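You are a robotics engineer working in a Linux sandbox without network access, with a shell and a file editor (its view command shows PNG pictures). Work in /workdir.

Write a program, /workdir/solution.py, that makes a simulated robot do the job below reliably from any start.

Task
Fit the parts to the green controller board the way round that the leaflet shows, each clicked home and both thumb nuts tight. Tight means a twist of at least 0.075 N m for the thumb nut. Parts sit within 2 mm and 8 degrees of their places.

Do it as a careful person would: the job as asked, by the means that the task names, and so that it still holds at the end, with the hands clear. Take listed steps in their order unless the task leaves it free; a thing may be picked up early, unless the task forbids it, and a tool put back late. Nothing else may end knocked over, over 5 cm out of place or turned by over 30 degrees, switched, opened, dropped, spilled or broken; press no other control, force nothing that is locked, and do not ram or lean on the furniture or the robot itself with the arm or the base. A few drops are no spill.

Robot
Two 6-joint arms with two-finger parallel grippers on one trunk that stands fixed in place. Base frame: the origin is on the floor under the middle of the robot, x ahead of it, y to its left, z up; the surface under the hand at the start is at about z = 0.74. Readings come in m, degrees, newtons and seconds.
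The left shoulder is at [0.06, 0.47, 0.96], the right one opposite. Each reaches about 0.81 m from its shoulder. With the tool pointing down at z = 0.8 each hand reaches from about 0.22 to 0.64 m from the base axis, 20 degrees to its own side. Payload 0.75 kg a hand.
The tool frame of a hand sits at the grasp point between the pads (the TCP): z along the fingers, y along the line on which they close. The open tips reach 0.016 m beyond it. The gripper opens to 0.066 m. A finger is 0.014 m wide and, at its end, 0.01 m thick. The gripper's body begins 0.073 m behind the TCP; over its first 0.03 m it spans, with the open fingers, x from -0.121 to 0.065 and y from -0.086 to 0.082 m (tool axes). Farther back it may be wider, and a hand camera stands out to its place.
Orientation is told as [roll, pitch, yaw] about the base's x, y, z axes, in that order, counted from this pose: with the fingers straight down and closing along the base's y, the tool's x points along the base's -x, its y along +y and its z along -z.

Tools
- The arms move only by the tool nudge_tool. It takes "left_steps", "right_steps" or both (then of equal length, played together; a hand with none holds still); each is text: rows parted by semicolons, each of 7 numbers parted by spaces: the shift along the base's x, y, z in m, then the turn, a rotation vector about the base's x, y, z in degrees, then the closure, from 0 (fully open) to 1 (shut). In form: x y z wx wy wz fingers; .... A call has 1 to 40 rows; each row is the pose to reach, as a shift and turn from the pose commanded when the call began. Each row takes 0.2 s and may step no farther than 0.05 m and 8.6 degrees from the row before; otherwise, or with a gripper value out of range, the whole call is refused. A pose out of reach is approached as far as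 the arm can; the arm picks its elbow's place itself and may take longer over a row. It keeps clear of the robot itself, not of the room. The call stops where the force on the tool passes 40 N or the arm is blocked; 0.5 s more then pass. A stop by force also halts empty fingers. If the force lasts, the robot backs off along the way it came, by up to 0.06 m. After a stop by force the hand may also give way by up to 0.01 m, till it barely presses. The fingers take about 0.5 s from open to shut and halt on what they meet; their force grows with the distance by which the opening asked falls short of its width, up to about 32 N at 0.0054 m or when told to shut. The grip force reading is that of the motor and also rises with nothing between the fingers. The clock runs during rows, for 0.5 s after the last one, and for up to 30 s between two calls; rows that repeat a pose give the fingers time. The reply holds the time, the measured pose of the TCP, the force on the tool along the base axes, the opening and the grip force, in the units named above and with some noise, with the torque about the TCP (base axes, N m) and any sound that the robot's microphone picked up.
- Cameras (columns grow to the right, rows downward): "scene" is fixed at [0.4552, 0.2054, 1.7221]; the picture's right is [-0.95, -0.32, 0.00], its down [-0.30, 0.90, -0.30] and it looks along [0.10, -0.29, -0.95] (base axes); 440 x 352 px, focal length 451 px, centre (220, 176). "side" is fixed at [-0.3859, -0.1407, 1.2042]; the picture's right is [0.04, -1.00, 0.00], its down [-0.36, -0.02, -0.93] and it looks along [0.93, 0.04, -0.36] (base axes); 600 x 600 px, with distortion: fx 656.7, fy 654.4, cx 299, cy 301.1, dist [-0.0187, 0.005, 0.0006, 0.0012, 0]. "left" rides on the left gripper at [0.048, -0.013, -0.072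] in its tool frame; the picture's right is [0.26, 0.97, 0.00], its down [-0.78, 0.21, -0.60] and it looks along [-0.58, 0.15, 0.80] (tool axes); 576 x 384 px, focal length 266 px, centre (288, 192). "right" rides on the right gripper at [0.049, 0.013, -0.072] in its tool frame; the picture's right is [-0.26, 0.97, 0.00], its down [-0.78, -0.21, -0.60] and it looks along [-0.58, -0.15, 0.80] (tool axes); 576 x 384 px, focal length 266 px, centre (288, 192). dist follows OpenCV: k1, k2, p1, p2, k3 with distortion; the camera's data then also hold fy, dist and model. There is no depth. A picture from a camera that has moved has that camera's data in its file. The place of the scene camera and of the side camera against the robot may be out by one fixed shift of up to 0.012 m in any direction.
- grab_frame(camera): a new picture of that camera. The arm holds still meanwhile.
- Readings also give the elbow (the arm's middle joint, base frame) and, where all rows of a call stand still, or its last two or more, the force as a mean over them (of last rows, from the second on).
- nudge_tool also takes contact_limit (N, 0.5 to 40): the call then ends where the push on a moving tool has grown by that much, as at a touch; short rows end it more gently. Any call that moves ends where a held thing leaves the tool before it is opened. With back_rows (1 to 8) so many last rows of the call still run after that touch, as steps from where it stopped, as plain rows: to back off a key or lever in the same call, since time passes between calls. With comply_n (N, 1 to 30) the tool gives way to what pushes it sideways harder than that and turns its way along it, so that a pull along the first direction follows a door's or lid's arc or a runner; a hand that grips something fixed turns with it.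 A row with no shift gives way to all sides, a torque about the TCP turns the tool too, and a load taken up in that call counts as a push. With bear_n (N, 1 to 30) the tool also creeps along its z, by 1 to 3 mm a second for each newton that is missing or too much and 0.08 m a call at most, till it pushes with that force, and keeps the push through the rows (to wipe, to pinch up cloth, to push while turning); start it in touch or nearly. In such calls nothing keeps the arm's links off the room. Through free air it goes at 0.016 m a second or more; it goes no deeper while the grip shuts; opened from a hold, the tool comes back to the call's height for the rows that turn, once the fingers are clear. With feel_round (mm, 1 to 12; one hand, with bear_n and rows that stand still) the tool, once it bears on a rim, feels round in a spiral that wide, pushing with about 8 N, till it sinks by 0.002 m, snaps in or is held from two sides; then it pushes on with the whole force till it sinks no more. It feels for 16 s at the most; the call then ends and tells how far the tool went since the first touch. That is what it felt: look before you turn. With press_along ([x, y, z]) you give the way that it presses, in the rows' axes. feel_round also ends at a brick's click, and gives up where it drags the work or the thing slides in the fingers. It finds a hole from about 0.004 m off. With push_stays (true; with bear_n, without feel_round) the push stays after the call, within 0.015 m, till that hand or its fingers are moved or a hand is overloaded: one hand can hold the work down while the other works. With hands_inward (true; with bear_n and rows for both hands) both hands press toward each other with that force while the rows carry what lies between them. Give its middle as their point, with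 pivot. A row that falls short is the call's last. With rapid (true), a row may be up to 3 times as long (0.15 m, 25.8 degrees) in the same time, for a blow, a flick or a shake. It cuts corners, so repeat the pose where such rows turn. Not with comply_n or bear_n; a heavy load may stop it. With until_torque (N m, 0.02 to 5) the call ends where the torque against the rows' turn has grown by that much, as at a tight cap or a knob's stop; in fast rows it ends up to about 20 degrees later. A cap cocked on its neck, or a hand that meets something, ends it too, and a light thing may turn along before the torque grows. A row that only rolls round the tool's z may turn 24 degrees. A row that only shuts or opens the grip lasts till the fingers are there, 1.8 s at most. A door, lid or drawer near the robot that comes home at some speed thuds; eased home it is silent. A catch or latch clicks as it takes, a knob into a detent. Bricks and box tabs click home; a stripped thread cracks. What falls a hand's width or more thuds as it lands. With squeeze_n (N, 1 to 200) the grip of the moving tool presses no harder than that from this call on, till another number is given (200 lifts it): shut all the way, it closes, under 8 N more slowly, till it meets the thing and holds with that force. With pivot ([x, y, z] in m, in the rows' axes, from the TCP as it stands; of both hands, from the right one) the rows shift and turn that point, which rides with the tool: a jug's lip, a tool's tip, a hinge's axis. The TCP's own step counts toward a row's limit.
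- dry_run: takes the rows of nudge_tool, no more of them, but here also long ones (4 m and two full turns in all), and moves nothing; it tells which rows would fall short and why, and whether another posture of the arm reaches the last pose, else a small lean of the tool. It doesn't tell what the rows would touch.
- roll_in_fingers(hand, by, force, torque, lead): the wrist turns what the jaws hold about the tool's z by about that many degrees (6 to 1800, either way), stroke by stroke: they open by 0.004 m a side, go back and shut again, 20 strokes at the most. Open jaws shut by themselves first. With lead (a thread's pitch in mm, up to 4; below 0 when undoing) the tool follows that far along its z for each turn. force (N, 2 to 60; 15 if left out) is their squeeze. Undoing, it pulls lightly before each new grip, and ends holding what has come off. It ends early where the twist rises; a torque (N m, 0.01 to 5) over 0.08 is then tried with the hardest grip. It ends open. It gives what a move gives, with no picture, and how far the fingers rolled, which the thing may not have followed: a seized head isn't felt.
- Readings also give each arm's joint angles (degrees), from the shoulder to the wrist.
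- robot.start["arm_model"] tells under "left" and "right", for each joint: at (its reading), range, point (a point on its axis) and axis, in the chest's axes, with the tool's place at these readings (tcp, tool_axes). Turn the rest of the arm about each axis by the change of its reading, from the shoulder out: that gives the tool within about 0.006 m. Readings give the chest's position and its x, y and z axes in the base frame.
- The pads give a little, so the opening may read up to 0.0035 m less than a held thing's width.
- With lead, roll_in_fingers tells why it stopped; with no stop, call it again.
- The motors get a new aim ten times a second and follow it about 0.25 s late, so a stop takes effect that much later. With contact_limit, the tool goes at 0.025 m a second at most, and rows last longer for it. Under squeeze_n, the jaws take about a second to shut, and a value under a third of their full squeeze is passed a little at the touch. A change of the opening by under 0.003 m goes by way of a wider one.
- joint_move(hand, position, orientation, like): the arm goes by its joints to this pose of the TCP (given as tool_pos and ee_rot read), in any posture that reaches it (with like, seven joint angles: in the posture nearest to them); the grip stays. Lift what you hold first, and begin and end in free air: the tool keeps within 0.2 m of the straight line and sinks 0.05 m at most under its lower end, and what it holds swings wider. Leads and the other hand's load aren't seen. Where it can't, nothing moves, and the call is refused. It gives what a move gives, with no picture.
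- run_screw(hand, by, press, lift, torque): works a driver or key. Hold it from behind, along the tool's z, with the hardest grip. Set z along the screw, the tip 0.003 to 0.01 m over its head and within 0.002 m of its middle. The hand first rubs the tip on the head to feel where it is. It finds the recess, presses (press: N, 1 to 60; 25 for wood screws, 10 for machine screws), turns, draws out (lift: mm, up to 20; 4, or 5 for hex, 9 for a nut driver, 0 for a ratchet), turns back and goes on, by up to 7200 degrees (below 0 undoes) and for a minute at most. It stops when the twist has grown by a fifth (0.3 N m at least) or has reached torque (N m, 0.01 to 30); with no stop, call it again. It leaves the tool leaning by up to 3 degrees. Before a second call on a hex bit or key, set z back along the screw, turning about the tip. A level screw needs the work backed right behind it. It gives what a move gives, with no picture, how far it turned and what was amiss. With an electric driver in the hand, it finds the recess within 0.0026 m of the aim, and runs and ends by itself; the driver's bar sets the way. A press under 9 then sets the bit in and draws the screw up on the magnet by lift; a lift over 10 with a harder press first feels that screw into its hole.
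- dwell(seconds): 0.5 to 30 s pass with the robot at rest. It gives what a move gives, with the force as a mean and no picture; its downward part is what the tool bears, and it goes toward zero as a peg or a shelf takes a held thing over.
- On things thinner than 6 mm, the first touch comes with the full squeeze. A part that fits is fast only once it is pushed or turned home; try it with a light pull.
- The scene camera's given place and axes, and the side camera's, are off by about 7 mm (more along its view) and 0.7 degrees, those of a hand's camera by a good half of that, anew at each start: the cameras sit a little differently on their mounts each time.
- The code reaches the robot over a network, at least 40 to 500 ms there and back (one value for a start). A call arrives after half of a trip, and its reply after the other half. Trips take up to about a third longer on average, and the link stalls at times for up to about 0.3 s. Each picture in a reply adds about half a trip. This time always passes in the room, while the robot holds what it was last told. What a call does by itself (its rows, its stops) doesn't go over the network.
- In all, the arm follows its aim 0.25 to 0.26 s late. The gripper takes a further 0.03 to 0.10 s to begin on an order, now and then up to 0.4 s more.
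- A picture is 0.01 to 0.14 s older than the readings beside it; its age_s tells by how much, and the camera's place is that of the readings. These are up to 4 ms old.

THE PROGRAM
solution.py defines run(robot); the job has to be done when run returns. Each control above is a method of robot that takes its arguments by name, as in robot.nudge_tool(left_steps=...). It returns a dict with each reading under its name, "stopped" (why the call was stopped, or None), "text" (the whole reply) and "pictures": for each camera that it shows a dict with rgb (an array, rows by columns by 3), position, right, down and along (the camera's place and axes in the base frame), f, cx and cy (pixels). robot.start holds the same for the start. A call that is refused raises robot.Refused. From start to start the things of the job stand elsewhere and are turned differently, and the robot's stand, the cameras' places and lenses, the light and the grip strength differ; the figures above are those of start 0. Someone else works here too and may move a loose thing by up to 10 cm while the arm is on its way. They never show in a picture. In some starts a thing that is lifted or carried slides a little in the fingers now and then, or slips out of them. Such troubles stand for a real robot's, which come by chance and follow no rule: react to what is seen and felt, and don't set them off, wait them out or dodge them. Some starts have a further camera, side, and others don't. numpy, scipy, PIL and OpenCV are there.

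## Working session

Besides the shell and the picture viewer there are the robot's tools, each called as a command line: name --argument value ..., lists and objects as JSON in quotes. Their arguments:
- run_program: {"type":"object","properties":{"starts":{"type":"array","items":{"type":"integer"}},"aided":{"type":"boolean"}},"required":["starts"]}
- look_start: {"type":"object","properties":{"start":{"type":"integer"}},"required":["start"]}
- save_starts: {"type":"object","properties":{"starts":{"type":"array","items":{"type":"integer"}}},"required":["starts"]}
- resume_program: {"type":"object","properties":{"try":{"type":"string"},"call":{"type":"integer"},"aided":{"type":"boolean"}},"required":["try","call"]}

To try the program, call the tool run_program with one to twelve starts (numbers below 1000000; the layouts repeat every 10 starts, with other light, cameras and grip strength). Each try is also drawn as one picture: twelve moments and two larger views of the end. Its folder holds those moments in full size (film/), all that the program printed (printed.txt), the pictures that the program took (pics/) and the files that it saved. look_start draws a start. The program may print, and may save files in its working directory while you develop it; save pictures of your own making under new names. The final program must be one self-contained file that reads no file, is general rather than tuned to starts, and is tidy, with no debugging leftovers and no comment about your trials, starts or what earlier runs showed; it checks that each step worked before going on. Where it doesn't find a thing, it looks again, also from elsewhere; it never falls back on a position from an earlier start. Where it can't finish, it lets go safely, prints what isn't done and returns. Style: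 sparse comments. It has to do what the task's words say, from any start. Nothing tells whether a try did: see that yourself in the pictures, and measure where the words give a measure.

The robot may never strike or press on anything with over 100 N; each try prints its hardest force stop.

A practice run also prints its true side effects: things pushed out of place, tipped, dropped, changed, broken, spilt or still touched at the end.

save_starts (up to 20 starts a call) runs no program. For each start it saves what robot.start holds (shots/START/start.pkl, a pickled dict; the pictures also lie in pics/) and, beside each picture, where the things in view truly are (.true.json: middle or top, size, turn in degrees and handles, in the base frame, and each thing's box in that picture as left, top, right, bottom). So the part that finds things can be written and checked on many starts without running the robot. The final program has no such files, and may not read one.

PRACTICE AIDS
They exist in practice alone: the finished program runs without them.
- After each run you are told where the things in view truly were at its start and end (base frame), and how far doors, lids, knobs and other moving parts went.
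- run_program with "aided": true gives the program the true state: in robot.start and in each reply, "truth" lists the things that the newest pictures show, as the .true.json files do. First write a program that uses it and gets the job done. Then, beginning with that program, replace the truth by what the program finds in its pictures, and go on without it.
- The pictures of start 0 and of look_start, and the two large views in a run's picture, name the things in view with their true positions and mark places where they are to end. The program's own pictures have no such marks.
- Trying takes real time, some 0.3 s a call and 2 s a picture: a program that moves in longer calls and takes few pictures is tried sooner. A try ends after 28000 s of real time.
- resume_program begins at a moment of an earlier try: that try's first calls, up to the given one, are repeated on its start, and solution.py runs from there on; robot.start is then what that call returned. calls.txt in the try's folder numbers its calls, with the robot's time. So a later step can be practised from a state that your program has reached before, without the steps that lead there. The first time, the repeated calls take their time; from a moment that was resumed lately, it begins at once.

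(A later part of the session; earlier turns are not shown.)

```bash
cd /workdir; cat src/plan.py; cat rig.py; cat tmp/q1.py; cat tmp/p1.py
```

```text
from survey import *

# For each kind of part: the heights between which it is gripped, how far it goes in,
# and the height and opening at which the fingertips can press it home.
Fit = namedtuple('Fit', 'tips top depth face straddle')
FITS = {'driver': Fit(13.2, 22, 6, 22, 0), 'relay': Fit(15, 26, 7, 31, 0), 'processor': Fit(6.3, 10.9, 6, 11.1, 0),
        'radio': Fit(6.3, 10.1, 6, 10.1, 11), 'display': Fit(6.3, 10.1, 6, 10.1, 27), 'nut': Fit(6.5, 13, 2, 13, 0),
        'wide terminal': Fit(11, 21, 8, 23, 0), 'narrow terminal': Fit(11, 21, 8, 23, 0),
        'fuse': Fit(12.5, 22, 10, 22, 0), 'knob': Fit(5, 15, 12, 17, 0)}
PAD = np.array([(x, 0, 15.6 - up) for up in np.arange(0, 16, 0.5) for x in np.arange(-7, 12, 0.2)
                if -1.5 - 0.36 * up <= x <= 8.2 + 0.2 * up])
LEANS = (3, *range(-48, 55, 6))
Grasp = namedtuple('Grasp', 'hold width cost')
Choice = namedtuple('Choice', 'cost grasp place')
Plan = namedtuple('Plan', 'cost hand grasp start goal final')
cost_of = attrgetter('cost')


def lean_of(hold):
    """The lean of the tool at which a part that it holds so is upright."""
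    return heading((-hold[2, 2], -hold[2, 0]))


def gripped(name):
    """The corners of the solids that lie between the pads."""
    return np.vstack([corners for corners, *_ in SHAPES[name].solids
                      if corners[:, 2].max() > FITS[name].tips and corners[:, 2].min() < FITS[name].top])


def pads_at(yaw, lean, point, span):
    """The tool's pose with its tips at the point's height and the lowest span of its pads centred on it."""
    pad = apply(tool_pose((0, 0, 0), 0, lean), PAD)
    low = pad[:, 2].min()
    return tool_pose(point - rz(yaw) @ (pad[pad[:, 2] < low + span, 0].mean(), 0, low), yaw, lean)


@lru_cache(None)
def grasps(name):
    """Poses of the tool in the part's frame, with the pads flat on two opposite faces."""
    fit, corners, found = FITS[name], gripped(name), []
    middle = np.r_[(corners.max(0) + corners.min(0))[:2] / 2, fit.tips]
    for yaw, lean in product(range(0, SHAPES[name].period or 1, 90), LEANS):
        hold, width = pads_at(yaw, lean, middle, fit.top - fit.tips), np.ptp((corners @ rz(yaw))[:, 1])
        if name == 'nut' and 0 <= lean <= 6:
            hold = shifted(hold, 1.3 * hold[:3, 0])  # nearer to the axis about which the wrist rolls
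        if width < 50:
            by_ends = fit.top < 11 and yaw % 180 > 0
            found.append(Grasp(hold, width, (lean / 25) ** 2 + by_ends * (width / 20) ** 2))
    return found


def makeshift_grasps(part):
    """Grasps of a fallen part's main solid, with the pads closing level along one of its axes."""
    body, found = apply(part.T, part.shape.solids[0][0]), []
    middle = body.mean(0)
    tips = max(middle[2] - 5, apply(part.T, part.shape.corners)[:, 2].min() + 2)
    turns = range(0, 360, 90) if part.shape.period else range(0, 360, 10)
    for axis, lean in product([part.T[:3, :3] @ rz(turn)[0] for turn in turns], LEANS):
        yaw = heading(axis) - 90
        width = np.ptp((body @ rz(yaw))[:, 1])
        if abs(axis[2]) < (0.7 if part.shape.period else 0.1) and width < 50:
            hold = inv(part.T) @ pads_at(yaw, lean, np.r_[middle[:2], tips], 8)
            found.append(Grasp(hold, width, (lean / 35) ** 2 + (axis[2] / 0.2) ** 2 + (width / 20) ** 2))
    return found


def presses(name):
    fit, shape = FITS[name], SHAPES[name]
    middle = np.array([2 * (name == 'driver'), 0, fit.face])
    return [Grasp(pads_at(yaw, lean, middle, 0.4), fit.straddle, (lean / 20) ** 2)
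            for yaw, lean in product(range(0, shape.period or 1, 180 if fit.straddle else 90), LEANS)]


def letting_go(shape, grasp):
    """A pose in which to let go of a part over a level, as upright and as low as the gripper allows."""
    upright, choices = lean_of(grasp.hold), []
    for lean in np.unique(np.clip(upright, -np.arange(30, 91, 5), np.arange(30, 91, 5))):
        tool = tool_pose((0, 0, 0), 0, lean)
        T = tool @ inv(grasp.hold)
        foot = apply(T, shape.corners)[:, 2].min()
        floor = min(foot, apply(tool, BODY)[:, 2].min() - 7, apply(tool, finger_points(grasp.width))[:, 2].min() - 1.5)
        if foot - floor < 25:
            choices.append(Choice(((upright - lean) / 15) ** 2 + (foot - floor) / 4, grasp,
                                  shifted(T, -np.r_[apply(T, shape.centre)[:2], floor])))
    return min(choices, key=cost_of, default=Choice(np.inf, grasp, pose()))


def strain(hand, T):
    """How awkward it is for the arm to come down on each pose; infinite if it can't."""
    _, _, elbow, _, pitch, roll = hand.solve(T).T
    cost = ((49 - elbow).clip(0) / 9) ** 2 + ((30 - pitch).clip(0) / 10) ** 2 + (roll / 300) ** 2
    return np.where(hand.reaches(T) & hand.reaches(lifted(T, 35)), cost, np.inf)


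class Planner(Surveyor):
    def hindrance(self, gap, T, width):
        """How tight or doubtful it is for the tool to come down on a pose; infinite if it would touch something."""
        fingers, body = (min(self.room(gap, lifted(T, height), points) for height in (0, 15, 35))
                         for points in (finger_points(width + 8), BODY))
        return (2.5 / fingers) ** 2 + (12 / body) ** 2 + self.wariness(T) if fingers > 1 and body > 4 else np.inf

    def choose(self, hand, gap, shape, place, grasp, slack=0):
        """The cost of a grasp on a part at a place, which may count as turned by its symmetry or by some slack."""
        turns, skews = np.array(list(product(shape.alike if tilt(place) < 1 else [0], range(-slack, slack + 1, 10)))).T
        places = np.array([turned(place @ pose(rz(turn)), apply(place, shape.centre), (0, 0, skew))
                           for turn, skew in zip(turns, skews)])
        costs = strain(hand, places @ grasp.hold) + (skews / (3 + slack / 5)) ** 2 + grasp.cost
        best = Choice(np.inf, grasp, place)
        for i in np.argsort(costs):
            if costs[i] + 0.5 < best.cost:
                cost = costs[i] + self.hindrance(gap, places[i] @ grasp.hold, grasp.width + abs(skews[i]) / 2)
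                if cost < best.cost and self.allowed(hand, places[i] @ grasp.hold):
                    best = Choice(cost, grasp, places[i])
        return best

    def fits(self, part, seat):
        """The cost of each grasp at the seat. The flatter the camera sees the part, the less exactly."""
        gap, choices = self.gauge(part), []
        for grasp in grasps(part.name):
            fit, lean = self.choose(self.main, gap, part.shape, seat, grasp), lean_of(grasp.hold)
            more = (lean / 4) ** 4 if part.name == 'nut' else np.tan(np.radians(27 + lean)) ** 2
            choices.append(fit._replace(cost=fit.cost + more))
        return choices

    def picks(self, hand, part):
        """The cost of each grasp for moving a part on the table; the pads will square a narrow part."""
        gap, shape = self.gauge(part), part.shape
        if part.fallen:
            return [self.choose(hand, gap, shape, part.T, grasp) for grasp in makeshift_grasps(part)]
        return [self.choose(hand, gap, shape, part.T, grasp, shape.period and (40 if grasp.width < shape.radius else 10))
                for grasp in grasps(part.name)]

    def plan(self, part, seat):
        """The easiest next move of a part: to its seat, or first to a free spot on the table."""
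        gap, fits = self.gauge(part), self.fits(part, seat)
        best = Plan(np.inf, self.main, None, None, None, False)
        for fit in sorted(fits, key=cost_of):
            if fit.cost < best.cost and not part.fallen:
                pick = self.choose(self.main, gap, part.shape, part.T, fit.grasp._replace(cost=fit.cost))
                best = min(best, Plan(pick.cost, self.main, fit.grasp, pick.place, fit.place, True), key=cost_of)
        for hand, toll in ((self.main, 5), (self.helper, 9)):
            if min(fits, key=cost_of).cost + toll < best.cost:
                staged = self.staging(part, hand, self.picks(hand, part), fits)
                best = min(best, staged._replace(cost=staged.cost + toll), key=cost_of)
        return best

    def spots(self, part):
        """Free places that are surely on the table, each with a cost."""
        corners = apply(self.board, [(x, y, 0) for x in (-115, 115) for y in (-75, 75)])[:, :2]
        hull, gap = ConvexHull(np.vstack([corners, *self.ground])).equations, self.gauge(part, table=False)
        for spot in self.field()[::12, ::12][self.seen[::12, ::12] > 0.5] * (1, 1, 0) + (0, 0, TABLE):
            free = gap(spot[None] + (0, 0, 5)) - part.shape.radius * (2 if part.fallen else 1)
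            if free > 10 and (hull[:, :2] @ spot[:2] + hull[:, 2]).max() < 0 and spot[0] > BEAM[2][0] + 130:
                yield spot, (30 if part.fallen else 10) / free + norm(spot - part.centre) / 500

    def staging(self, part, hand, picks, fits):
        """The best way for a hand to leave a part on the table, where the main hand can take it up for a fit."""
        best = Plan(np.inf, hand, None, None, None, False)
        picks = [(pick, letting_go(part.shape, pick.grasp)) for pick in picks if pick.cost < np.inf]
        picks = sorted(picks, key=lambda pair: pair[0].cost + pair[1].cost)[:30]
        fits = [(fit, pose(rz(turn)) @ fit.grasp.hold) for fit in sorted(fits, key=cost_of)[:12]
                for turn in range(0, 360, part.shape.period or 45)]
        spots = [(pose(rz(yaw), spot), cost) for spot, cost in self.spots(part) for yaw in range(0, 360, 20)]
        if not picks or not spots:
            return best
        places, bounds = map(np.array, zip(*spots))
        firsts = np.array([pick.cost + end.cost + strain(hand, places @ end.place @ pick.grasp.hold)
                           for pick, end in picks])
        seconds = np.array([fit.cost + strain(self.main, places @ hold) for fit, hold in fits])
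        bounds += firsts.min(0) + seconds.min(0)
        gap = self.gauge(part)
        for i in np.argsort(bounds)[:400]:
            if bounds[i] + 0.7 < best.cost:
                (pick, end), (fit, hold) = picks[firsts[:, i].argmin()], fits[seconds[:, i].argmin()]
                A, B = places[i] @ end.place @ pick.grasp.hold, places[i] @ hold
                cost = bounds[i] + self.hindrance(gap, A, pick.grasp.width) + self.hindrance(gap, B, fit.grasp.width)
                if cost < best.cost and self.allowed(hand, A) and self.allowed(self.main, B):
                    best = Plan(cost, hand, pick.grasp, pick.place, places[i] @ end.place, False)
        return best
"""dev harness: records every call and picture"""
import os,sys,pickle,time,traceback; sys.path.insert(0,'/workdir/src')
import numpy as np, cv2
np.set_printoptions(precision=2,suppress=True,linewidth=200)
NAMES={'driver module':'driver','plug-in relay':'relay','processor module':'processor','radio module':'radio','display module':'display','thumb nut':'nut','wide terminal block':'wide terminal','narrow terminal block':'narrow terminal','cartridge fuse':'fuse','push-on knob':'knob'}
class Rec:
    def __init__(s,robot):
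        s.robot=robot; s.start=robot.start; s.Refused=robot.Refused; s.calls=[]; s.pics=[]; s.tag=''; s.truth=robot.start.get('truth'); s.hands={}; s.extra={}; s.n=0; s.last=robot.start
    def __getattr__(s,name):
        f=getattr(s.robot,name)
        def g(**k):
            before={h:H.command.copy() for h,H in s.hands.items()}
            r=f(**k); s.n+=1
            if 'truth' in r: s.truth=r['truth']
            if name=='grab_frame':
                c=k['camera']; p=dict(r['pictures'][c]); H=s.hands.get(c)
                os.makedirs('own',exist_ok=True); p['file']=os.path.abspath('own/%d.png'%s.n); cv2.imwrite(p['file'],p.pop('rgb')); p.update(tag=s.tag,cam=c,n=s.n,truth=r.get('truth'))
                if H: p.update(w=H.width,offsets=H.offsets.copy(),mount_shift=H.mount_shift.copy())
                s.pics.append(p)
            else:
                if name!='dry_run': s.last=r
                s.calls.append(dict(name=name,args=k,tag=s.tag,n=s.n,before=before,offsets={h:H.offsets.copy() for h,H in s.hands.items()},reply={a:b for a,b in r.items() if a not in('pictures','arm_model','truth')}))
            return r
        return g
    def save(s): pickle.dump(dict(log=s.pics,calls=s.calls,extra=s.extra),open('log.pkl','wb'))
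def news(reply):
    """the reply's lines that are not plain readings"""
    return ' | '.join(l for l in reply['text'].split('\n') if not l.startswith(('left_','right_','chest','clock','left joints','right joints')))
def load(run,pictures=True):
    L=pickle.load(open(f'/workdir/runs/{run}/log.pkl','rb'))
    for p in L['log']:
        if 'file' in p: p['rgb']=cv2.imread(f'/workdir/runs/{run}/own/%d.png'%p['n']) if pictures else None
        elif p['rgb'].ndim==1: p['rgb']=cv2.imdecode(p['rgb'],1)
    return L
def fmt(x):
    if isinstance(x,np.ndarray): return '['+' '.join('%.1f'%v for v in x.ravel())+']'
    if isinstance(x,(float,np.floating)): return '%.2f'%x if abs(x)<10 else '%.0f'%x
    return str(x)
def wire(R,*mods):
    f=open('notes.txt','w')
    def note(*a): print(R.n,*map(fmt,a),file=f,flush=True)
    def tag(t): R.tag=t
    for m in mods: m.note=note; m.tag=tag
    return note
def checkpoint(S,R,name):
    hs=[(h,h.robot) for h in S.hands]
    for h,_ in hs: h.robot=None
    keep=[h.reply for h in S.hands]
    for h in S.hands: h.reply={k:v for k,v in h.reply.items() if k!='pictures'}
    pickle.dump((S,R.n),open(f'cp_{name}.pkl','wb'))
    for h,r in hs: h.robot=r
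def restore(R,run,name):
    S,n=pickle.load(open(f'/workdir/runs/{run}/cp_{name}.pkl','rb'))
    for h in S.hands: h.robot=R
    R.n=n; R.hands={h.side:h for h in S.hands}; return S
def drive(robot,work,subset=None):
    R=Rec(robot); f=open('notes.txt','w'); box={}
    def note(*a):
        print(R.n,*map(fmt,a),file=f,flush=True)
        if a[0]=='SETBACK' and not isinstance(a[1],work.Setback): print(R.n,'CRASH',traceback.format_exc().replace('\n',' / ')[-700:],file=f,flush=True)
        S=box['S']
        if a[0]=='STEP':
            R.extra.update(board=S.board,main=S.main.side); checkpoint(S,R,a[1])
    def tag(t): R.tag=t
    work.note=note; work.tag=tag
    init=work.Fitter.__init__
    def made(S,robot): init(S,robot); box['S']=S; R.hands={h.side:h for h in S.hands}
    work.Fitter.__init__=made
    if subset is not None:
        fit=work.Fitter.fit
        work.Fitter.fit=lambda S,step: fit(S,step) if work.STEPS.index(step) in subset else None
    try: work.run(R)
    finally:
        note('END',R.last['clock'],time.process_time()); R.save()
import sys; sys.path.insert(0,'/workdir')
from vis import *
import work
from work import *
class R:
    def dry_run(s,**k): return {'text':'every row is in reach'}
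S=restore(R(),sys.argv[1],sys.argv[2])
step=STEPS[int(sys.argv[2])]; seat=S.board@pose(None,step[1:])
if __name__=='__main__':
  for p in S.loose: print(p.name,p.centre,round(p.score),round(p.share,2),round(heading(p.T[:3,0])))
  for p in S.loose:
    if p.name==step.name:
        t=time.time(); pl=S.plan(p,seat); print('plan',pl.cost,pl.hand.side,pl.final,time.time()-t)
        print('fits',[(round(lean_of(f.grasp.hold)),round(f.grasp.width),round(f.cost,1)) for f in S.fits(p,seat) if f.cost<np.inf])
        for h in S.hands: print(h.side,[(round(lean_of(f.grasp.hold)),round(f.grasp.width),round(f.cost,1)) for f in S.picks(h,p) if f.cost<np.inf])
        print('spots',len(list(S.spots(p))))
import sys; sys.path.insert(0,'/workdir'); sys.path.insert(0,'/workdir/tmp')
from vis import *
from plan import *
from lay import things
B={0:(513,-227,-135),1:(513,-227,-135),2:(513,-227,-135),3:(477.6,-191.4,-135),4:(523,202.8,-90),5:(523,202.8,-90),6:(583.7,-156,-135),7:(523,202.8,-90),8:(513,-227,-135),9:(548,-191,-135)}
SEATS=[('driver',-84,47,2.5),('driver',-44,47,2.5),('driver',-4,47,2.5),('relay',42,47,2.5),('relay',88,47,2.5),('processor',-72,2,2.5),('radio',-16,2,2.5),('display',62,-2,2.5),('nut',29,-2,17),('nut',95,-2,17),('wide terminal',-82,-48,0),('narrow terminal',-34,-48,0),('fuse',18,-48,0),('knob',78,-48,7)]
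class R:
    start=pickle.load(open('/workdir/shots/0/start.pkl','rb'))
    def dry_run(**k): R.dry+=1; return {'text':''}
    dry=0
def scene(s):
    S=Planner(R); S.board=pose(rz(B[s][2]),(*B[s][:2],762.0)); S.main,S.helper=S.hands[::1 if B[s][2]>-100 else -1]
    for t in things(s):
        if t['name']=='controller leaflet':
            c=np.array(t['centre'])*1000; S.leaflet=(pose(rz(t['yaw']),c)@pose(LEAFLET_LEAN,(0,-96.5,-133)),(-225,0,0),(225,100,300))
        elif t['name'] in NAMES: S.loose.append(Part(NAMES[t['name']],table_pose(t)))
    if S.leaflet is None: S.leaflet=(S.board@leaflet_frame(90,0),(-225,0,0),(225,100,300))
    S.ground=[p.centre[:2] for p in S.loose]; S.seen=np.ones(FIELD.shape[:2]); return S
if __name__=='__main__':
  for s in map(int,sys.argv[1:]):
    S=scene(s); t0=time.time(); out=[]
    for name,*p in SEATS:
        seat=S.board@pose(None,p)
        for k in range(3):
            c=[(S.plan(q,seat),q) for q in S.loose if q.name==name]
            if not c: out.append(name+' absent'); break
            pl,q=min(c,key=lambda c:c[0].cost)
            out.append('%s%s:%.1f/%d%s'%('' if pl.final else pl.hand.side[0].upper()+'>',name[:3],pl.cost,lean_of(pl.grasp.hold) if pl.grasp else 0,' @%s'%q.centre[:2].round() if pl.cost>20 else ''))
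            if pl.cost==np.inf: S.loose.remove(q); break
            q.T=pl.goal
            if pl.final: S.loose.remove(q); S.placed[len(S.placed)]=q; break
    print(s,'%.0fs'%(time.time()-t0),' '.join(out),R.dry,flush=True)
```

```bash
cd /workdir; cat src/work.py
```

```text
from plan import *

# The leaflet's order, with each part's seat in the board's frame.
Step = namedtuple('Step', 'name x y z')
STEPS = [Step(*step) for step in (
    ('driver', -84, 47, 2.5), ('driver', -44, 47, 2.5), ('driver', -4, 47, 2.5), ('relay', 42, 47, 2.5),
    ('relay', 88, 47, 2.5), ('processor', -72, 2, 2.5), ('radio', -16, 2, 2.5), ('display', 62, -2, 2.5),
    ('nut', 29, -2, 17), ('nut', 95, -2, 17), ('wide terminal', -82, -48, 0), ('narrow terminal', -34, -48, 0),
    ('fuse', 18, -48, 0), ('knob', 78, -48, 7))]
TIGHT = 0.09  # N m
THREAD = 2000  # a nut can't be down before it has turned this far
ALL_ROUND = [dict(spins=spins, slant=42) for spins in ((-150, -120, -90), (-30, 0, 30), (90, 120, 150))]
ASIDE = [(0, 0), (-1.7, 0), (1.7, 0), (0, -1.2), (0, 1.2)]


def note(*things):
    pass


def tag(text):
    pass


def found(match, shape):
    return match.share > 0.35 and match.score > 0.06 * shape.radius ** 2


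def in_place(part, view):
    match = best_shift(part.shape, part.T, close_ups(part.shape, part.T, [view], 8), level_grid(6, 0.2))
    note('  placed', match.score / part.shape.radius ** 2, match.share, (inv(part.T) @ match.T)[:2, 3])
    return match.share > 0.25 and norm(match.T - part.T) < 4.5


def triangulated(shape, T, views):
    """The pose that suits all the views, the last of them most; they also tell the error in its height."""
    T = refine(shape, T, close_ups(shape, T, views), level_grid(3, 0.1), steps=(3,)).T
    rows, wanted = [(0, 0, 1)], [0]
    for view, doubt in zip(views[::-1], (0.22, 0.35, 0.45)):
        sight = view.camera[:3, 3] - apply(T, shape.centre)
        seen = best_shift(shape, T, close_ups(shape, T, [view]), level_grid(4, 0.1)).T
        rows += list(np.c_[np.eye(2), -sight[:2] / sight[2]] / doubt)
        wanted += list((seen - T)[:2, 3] / doubt)
    return shifted(T, np.linalg.lstsq(np.array(rows), wanted, rcond=None)[0].clip(-3, 3))


def squared(held, grasp, shape):
    """A part's pose in the tool's frame once the pads have centred it and turned it parallel."""
    ideal = inv(grasp.hold)
    centre = apply(ideal, shape.centre)
    pitched = turned(ideal, centre, rotvec(held @ grasp.hold) * (0, 1, 0))
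    return shifted(pitched, (apply(held, shape.centre) - centre) * (1, 0, 1))


def load_shift(hand, view):
    """How far the held part is from its assumed place, in the one direction that the camera can tell, or None."""
    load = hand.load
    way = np.cross((0, 1, 0), load.centre - hand.mount[:3, 3])
    way /= norm(way)
    patch = Patch(view, hand.mount, load.centre, load.shape.radius + 7, load.shape.radius / 45)
    match = best_shift(load.shape, load.T, [patch], level_grid(5, 0.1) @ (way, (0, 0.3, 0), (0, 0, 0)))
    shift = (match.T - load.T)[:3, 3] @ way
    note('  hand', match.score, match.share, shift)
    return shift * way if match.share > 0.22 and abs(shift) < 4.8 else None


class Handler(Planner):
    """Picks parts up and puts them down."""

    def inspect(self, part):
        """Look at a loose part and its neighbours from close by."""
        hands = [hand for hand in self.hands if hand.sightings]
        hands.sort(key=lambda hand: max(norm(part.centre - SHOULDER[hand.side]), 650) + 30 * (hand is self.helper))
        tag('inspect ' + part.name)
        dropped = part.name in self.dropped
        views = [self.look_at(hands[0], part.centre, 135, **way) for way in (ALL_ROUND if dropped else [{}])]
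        views = [view.without([BEAM, self.leaflet]) for view in views if view]
        if not views:
            return []
        T = search_fallen(part.shape, part.T, views, TABLE).T if dropped else part.T
        if tilt(T) < 15 and T[2, 3] < TABLE + 8:
            match = search(part.shape, pose(None, (*T[:2, 3], TABLE)), views, 10)[0]
        else:
            match = refine(part.shape, T, close_ups(part.shape, T, views), level_grid(2, 0.1))
        note('inspect', part.name, match.score, match.share, untwist(inv(part.T) @ match.T)[[0, 1, 5]], tilt(match.T), apply(match.T, part.shape.centre))
        if found(match, part.shape):
            part.T, part.score, part.share = match
        else:
            self.doubt(part)
        self.observe(views[-1:], faintest=0.3)
        if part not in self.loose:
            raise Setback('the %s is not where it was' % part.name)
        return views

    def opening(self, part, T):
        """A width at which the fingers pass between a part and its neighbours."""
        gap = self.gauge(part, table=False)
        least = 2 * np.abs(apply(inv(T) @ part.T, part.shape.corners if part.fallen else gripped(part.name))[:, 1]).max()

        def room(width):
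            points = np.vstack([apply(lifted(T, height), finger_points(width)) for height in (0, 8)])
            return min(gap(points), (width - least) / 2, 6.5) - width / 1000

        return max(np.arange(min(least + 5, OPEN - 1), OPEN, 2), key=room)

    def sight(self, hand, part, views):
        """Check on a part that the hand is about to grip, and add the picture to the views of it."""
        view = hand.look().without([BEAM, self.leaflet])
        match = refine(part.shape, part.T, close_ups(part.shape, part.T, [view], 8), level_grid(6, 0.2))
        change = untwist(inv(part.T) @ match.T)
        note('  sight', match.score, match.share, change[[0, 1, 5]])
        if not found(match, part.shape) or norm(change[:2]) > 5.5 or abs(change[5]) > 9:
            self.doubt(part)
            raise Setback('the %s is not where it was' % part.name)
        part.T = match.T
        views.append(view)
        return triangulated(part.shape, part.T, views)

    def pick(self, part, plan, views):
        hand, grasp = plan.hand, plan.grasp
        hold = inv(part.T) @ plan.start @ grasp.hold
        views = [view for view in views if view.hand is hand]
        width = self.opening(part, part.T @ hold)
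        tag('hover ' + part.name)
        hand.grip(width)
        self.travel(hand, lifted(part.T @ hold, 35))
        T = self.sight(hand, part, views)
        tag('down ' + part.name)
        error = hand.descend(T @ hold, 1.4)
        note('  down', error, T[2, 3] - TABLE)
        if norm(error) > 3:
            raise Setback('the fingers did not get round the %s' % part.name)
        T = self.sight(hand, part, views)
        tag('shut ' + part.name)
        hand.grip(0)
        note('  width', hand.width - grasp.width, T[2, 3] - TABLE, heading((inv(part.T) @ plan.start)[:3, 0]))
        hand.load = Part(part.name, squared(inv(hand.tool) @ T @ hold @ inv(grasp.hold), grasp, part.shape))
        shift = load_shift(hand, hand.look())
        square = -2.8 < hand.width - grasp.width < 0.1 and shift is not None and norm(shift) < 3
        if not (hand.width > grasp.width / 2 if part.fallen else square):
            part.T, hand.load = part.T @ hold @ inv(grasp.hold), None
            hand.grip(width)
            raise Setback('the grip on the %s failed' % part.name)
        self.loose.remove(part)
        hand.load.T = shifted(hand.load.T, shift if square else (0, 0, 0))
        self.lift(hand)

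    def bring(self, hand, place, most=np.inf):
        """Carry the held part to well above a place and see how far it has slid; returns the view from there."""
        tag('carry')
        self.travel(hand, hand.pose_at(self.raised(hand, place @ inv(hand.load.T), CARRY)))
        tag('over ' + hand.load.name)
        view = hand.look()
        shift, down = load_shift(hand, view), -hand.tool[2, :3] * (1, 0, 1)
        if (np.inf if shift is None else norm(shift)) > most:
            raise Setback('the %s is out of place in the fingers' % hand.load.name)
        if shift is None:
            return view
        if norm(shift) > 0.6 and shift @ down > 0:
            slide = down * min(shift @ shift / (shift @ down), 6)
            shift = slide + shift * (1 - slide @ shift / (shift @ shift))
            note('SLID', norm(slide))
        hand.load.T = shifted(hand.load.T, shift)
        return view

    def release(self, hand, T, spare):
        part = Part(hand.load.name, T)
        hand.rest()
        hand.load = None
        hand.grip(hand.width + spare)
        return part

    def set_down(self, hand, place):
        tag('stage')
        self.bring(hand, place)
        note('  set down', hand.descend(lifted(place @ inv(hand.load.T), 1), 3))
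        hand.glide(lifted(place @ inv(hand.load.T), -1.5))
        part = self.release(hand, place, 14)
        part.score = np.inf
        self.loose.append(part)
        if part.fallen:
            self.lose(part)
        hand.rise(30)

    def put_back(self, hand):
        """Leave the held part on a free spot of the table."""
        part = Part(hand.load.name, hand.tool @ hand.load.T)
        held = Choice(0, Grasp(inv(hand.load.T), hand.width + 3, 0), part.T)
        plan = self.staging(part, hand, [held], [Choice(grasp.cost, grasp, None) for grasp in grasps(part.name)])
        if plan.cost == np.inf:
            raise Setback('there is no room to put the %s down' % part.name)
        self.set_down(hand, plan.goal)


class Fitter(Handler):
    """Fits parts to the board."""

    def seat_seen(self, view, seat):
        """A seat's pose as the board's print shows it from here."""
        marks = register(view, self.board, 2)
        local = seat if marks is None else view.camera @ inv(marks[0]) @ inv(self.board) @ seat
        note('  board', marks and len(marks[1][0]), untwist(inv(seat) @ local))
        return local if norm((local - seat)[:3, 3]) < 3 else seat

    def push(self, hand, T, force):
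        """Push down towards T, harder step by step, until something snaps or the force is reached."""
        for more in (0, 5, 5, 5, 5, 5, 5):
            if hand.snapped or hand.force[2] > force:
                break
            hand.glide(T, push=more)
            note('   ', more, (hand.tool - T)[:3, 3] @ self.board[:3, :3], hand.force[2], hand.snapped)

    def insert(self, hand, seat):
        """Bring the held part into its socket or onto its stud; after a miss, aim a little aside."""
        name, fit = hand.load.name, FITS[hand.load.name]
        for aside in ASIDE:
            place = self.seat_seen(self.bring(hand, seat, 1.2 if any(aside) else 5), seat)
            T = place @ inv(hand.load.T)
            aim, hand.snapped = shifted(T, rz(heading(T[:3, 1]) - 90)[:, :2] @ aside), False
            note('  over', hand.descend(lifted(aim, fit.depth + 1.5)), aside)
            tag('push ' + name)
            hand.glide(lifted(aim, fit.depth - 3), 0.4)
            note('    in', (hand.tool - T)[:3, 3] @ self.board[:3, :3], hand.force[2])
            self.push(hand, aim, 9 if name == 'nut' else 18)
            if self.on_thread(hand) if name == 'nut' else hand.snapped or (hand.tool - T)[2, 3] < 2.5:
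                return self.release(hand, place, 8)
            note('MISS')
            hand.rest()
            hand.line(lifted(aim, 30))
        raise Setback('the %s did not go in' % name)

    def on_thread(self, hand):
        """Give the nut a first turn and try it with a light pull."""
        start = hand.tool[2, 3]
        hand.spin(min(hand.aim[5] + 100, self.spin_room(hand, hand.aim)[1]))
        hand.rest()
        for _ in range(6):
            hand.rise(3)
            note('    pull', hand.tool[2, 3] - start, hand.force[2])
            if hand.tool[2, 3] - start > 2.5:
                return False
            if hand.force[2] < -13:
                return True
        return False

    def spin_room(self, hand, q):
        """The widest range of the wrist's roll in which the gripper keeps clear of everything."""
        gap, rolls = self.gauge(), np.arange(-150, 151, 10)
        runs = ndimage.label([self.room(gap, hand.pose_at(np.r_[q[:5], roll]), BODY) > 8 for roll in rolls])[0]
        if runs.astype(bool).sum() < 4:
            raise Setback('there is no room to turn the nut')
        return rolls[runs == np.bincount(runs)[1:].argmax() + 1][[0, -1]]

    def take_nut(self, hand, T, roll):
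        """Let go of the nut, roll the wrist back and grip it anew."""
        hand.grip(25)
        hand.spin(roll)
        if norm((T - hand.tool)[:3, 3] * (0.9, 0.9, 1)) > 1.7:
            hand.line(lifted(T, 30))
            note('  centre', hand.descend(T))
            hand.rest()
        hand.grip(0)
        note('   grip', hand.width, (hand.tool - T)[:3, 3])
        if not 13 < hand.width < 18:
            raise Setback('the fingers missed the nut')

    def tighten(self, hand, nut):
        """Run the nut down stroke by stroke, until it stands up to more than the twist asked for."""
        tag('tighten')
        for lean in np.arange(0, 7, 1.5):
            T = tool_pose(apply(nut.T, (0, 0, 6 + lean / 6)), heading(hand.outward(nut.centre)), lean)
            q = hand.solve(T @ pose(None, (0, 0, -13.6)))
            if q[2] > 42:
                break
        first, last = self.spin_room(hand, q)
        T = hand.pose_at(np.r_[q[:5], first]) @ pose(None, (-0.5, 0, 0))
        note('  strokes', lean, q, first, last)
        hand.grip(25)
        self.travel(hand, lifted(T, 30))
        tight = False
        for _ in range(int(3300 / (last - first)) + 2):
            self.take_nut(hand, T, first)
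            if tight:
                # A stop on torque turns the wrist back a little, so the last stroke is a plain one.
                hand.spin(min(first + 45, last))
                break
            if nut.turned + last - first < THREAD:
                hand.spin(last)
            elif hand.meets_twist(last, TIGHT):
                tight = nut.turned > THREAD and hand.aim[5] - first < 60
                hand.rest()
            nut.turned += hand.aim[5] - first
            note('     ', nut.turned, tight, hand.aim[5], hand.reply[hand.side + '_ft_torque'][2])
        hand.grip(25)
        hand.rise(30)
        return tight

    def press(self, hand, part):
        """Press a part home with the fingertips."""
        tag('press ' + part.name)
        gap = self.gauge(part)
        choice = min((self.choose(hand, gap, part.shape, part.T, grasp) for grasp in presses(part.name)), key=cost_of)
        if choice.cost == np.inf:
            raise Setback('there is no room to press the %s home' % part.name)
        T = choice.place @ choice.grasp.hold
        self.travel(hand, lifted(T, 35))
        hand.grip(choice.grasp.width)
        hand.snapped = False
        note('  press', 180 - tilt(T), hand.descend(lifted(T, 5), 1.3))
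        hand.glide(lifted(T, 1), 0.4)
        self.push(hand, T, 26)
        hand.line(lifted(T, 30))
        return hand.snapped

    def calibrate_helper(self):
        hand = self.helper
        tag('helper')
        x = 40 * np.sign(apply(inv(self.board), SHOULDER[hand.side])[0])
        board = None
        for spins in ((120, 150), (-30, 0, 30), (-120, -150), (-90, 90)):
            view = self.look_at(hand, apply(self.board, (x, -10, 0)), 200, spins=spins)
            if view is None:
                continue
            if board is None:
                seen = spot_board(view)[1]
                seen = seen if seen[:3, 0] @ self.board[:3, 0] > 0 else seen @ pose(rz(180))
            marks = register(view, seen if board is None else board, 12 if board is None else 8)
            note('helper', marks and len(marks[1][0]))
            if marks:
                hand.sightings.append((view.joints, marks[1]))
                board = calibrate(hand, seen if board is None else board, True)
        if board is None:
            raise Setback('the second hand could not see the board')
        self.join_frames(board)

    def join_frames(self, board):
        """Find both waists' errors from where each arm sees the board."""
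        def apart(turns):
            A, B = (turned(T, SHOULDER[hand.side], (0, 0, turn))
                    for T, hand, turn in zip((self.board, board), (self.main, self.helper), turns))
            return np.r_[untwist(inv(A) @ B)[[0, 1, 5]] / (2, 2, 0.3), turns / 2]

        turns = least_squares(apart, np.zeros(2)).x
        note('waists', turns, apart(turns)[:3] * (2, 2, 0.3))
        self.main.offsets[0] += turns[0]
        self.helper.offsets[0] += turns[1]
        change = turned(pose(), SHOULDER[self.main.side], (0, 0, turns[0]))
        self.board, self.leaflet = change @ self.board, (change @ self.leaflet[0], *self.leaflet[1:])
        self.ground = [apply(change, (*point, 0))[:2] for point in self.ground]
        for part in self.loose + self.fitted:
            part.T = change @ part.T

    def fetch(self, step):
        """Move a loose part one stage on: to a better spot on the table, or onto its seat."""
        seat = self.board @ pose(None, step[1:])
        plan, part = min(((self.plan(part, seat), part) for part in self.seek(step.name)),
                         key=lambda pair: pair[0].cost + 6 * self.doubted(pair[1]))
        if plan.hand is self.helper and not self.helper.sightings:
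            return self.calibrate_helper()
        views = self.inspect(part)
        plan = self.plan(part, seat)
        note('plan', step.name, plan.hand.side, plan.final, plan.cost, plan.grasp and lean_of(plan.grasp.hold), part.centre)
        if plan.cost == np.inf:
            self.doubts.append(copy(part))
            raise Setback('the %s is out of reach' % step.name)
        if not plan.hand.sightings:
            return self.calibrate_helper()
        self.pick(part, plan, views)
        if not plan.final:
            return self.set_down(plan.hand, plan.goal)
        part = self.placed[step] = self.insert(plan.hand, plan.goal)
        plan.hand.rise(30)
        part.home = plan.hand.snapped and step.name != 'nut'

    def finish(self, step):
        """Tighten a placed nut or press a part home. One that is off its seat or won't go home counts as loose again."""
        part, nut = self.placed[step], step.name == 'nut'
        part.tries += 1
        tag('left ' + part.name)
        view = self.look_at(self.main, part.centre, 135)
        if view and not in_place(part, view) or part.tries > 3 and not nut:
            note('ASTRAY')
            part.score = np.inf
            self.dropped.add(step.name)
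            self.loose.append(self.placed.pop(step))
        else:
            part.home = (self.tighten if nut else self.press)(self.main, part)

    def free_hand(self):
        """Get the working hand up and empty, whatever it was doing."""
        hand = self.active
        if hand is None:
            return
        tag('free')
        if hand.load:
            hand.grip(0)
        elif hand.closure == 1 and hand.width > 6:
            hand.grip(hand.width + 9)
        self.lift(hand)
        if hand.load and hand.width > 6:
            self.put_back(hand)
        elif hand.load:
            note('LOST')
            part, hand.load = Part(hand.load.name, hand.tool @ hand.load.T), None
            self.lose(part)
            self.dropped.add(part.name)
            hand.grip(OPEN)
            self.search_board(part.name)

    def done(self, step):
        return step in self.placed and self.placed[step].home

    def fit(self, step):
        """Work on one step until it is done or has gone wrong too often."""
        self.failures, self.doubts = [], []
        note('STEP', STEPS.index(step), step.name)
        for _ in range(14):
            try:
                self.free_hand()
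                (self.finish if step in self.placed else self.fetch)(step)
            except Exception as setback:
                note('SETBACK', setback)
                self.failures.append(self.trying)
            if self.done(step):
                return

    def withdraw(self):
        for _ in range(4):
            try:
                self.free_hand()
                if self.active:
                    self.park(self.active)
                return
            except Setback as setback:
                note('SETBACK', setback)
                self.failures.append(self.trying)
        print('The hand could not be cleared.')

    def work(self):
        self.wake()
        self.find_board()
        note(self.main.side, self.main.offsets, self.main.mount_shift, self.board[:3, 3], heading(self.board[:3, 0]))
        tag('survey')
        self.survey()
        note(' '.join('%s:%d' % (p.name[:3], p.score) for p in self.loose))
        display = next(step for step in STEPS if step.name == 'display')
        for step in STEPS * 2:
            if not self.done(step) and (step.name != 'nut' or self.done(display)):
                self.fit(step)


def run(robot):
    fitter = Fitter(robot)
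    try:
        fitter.work()
    except Setback as setback:
        print('Stopped: %s.' % setback)
    finally:
        fitter.withdraw()
    missing = ['%s at (%d, %d)' % step[:3] for step in STEPS if not fitter.done(step)]
    print('Not done: %s.' % ', '.join(missing) if missing else 'All parts are home and both nuts are tight.')
```

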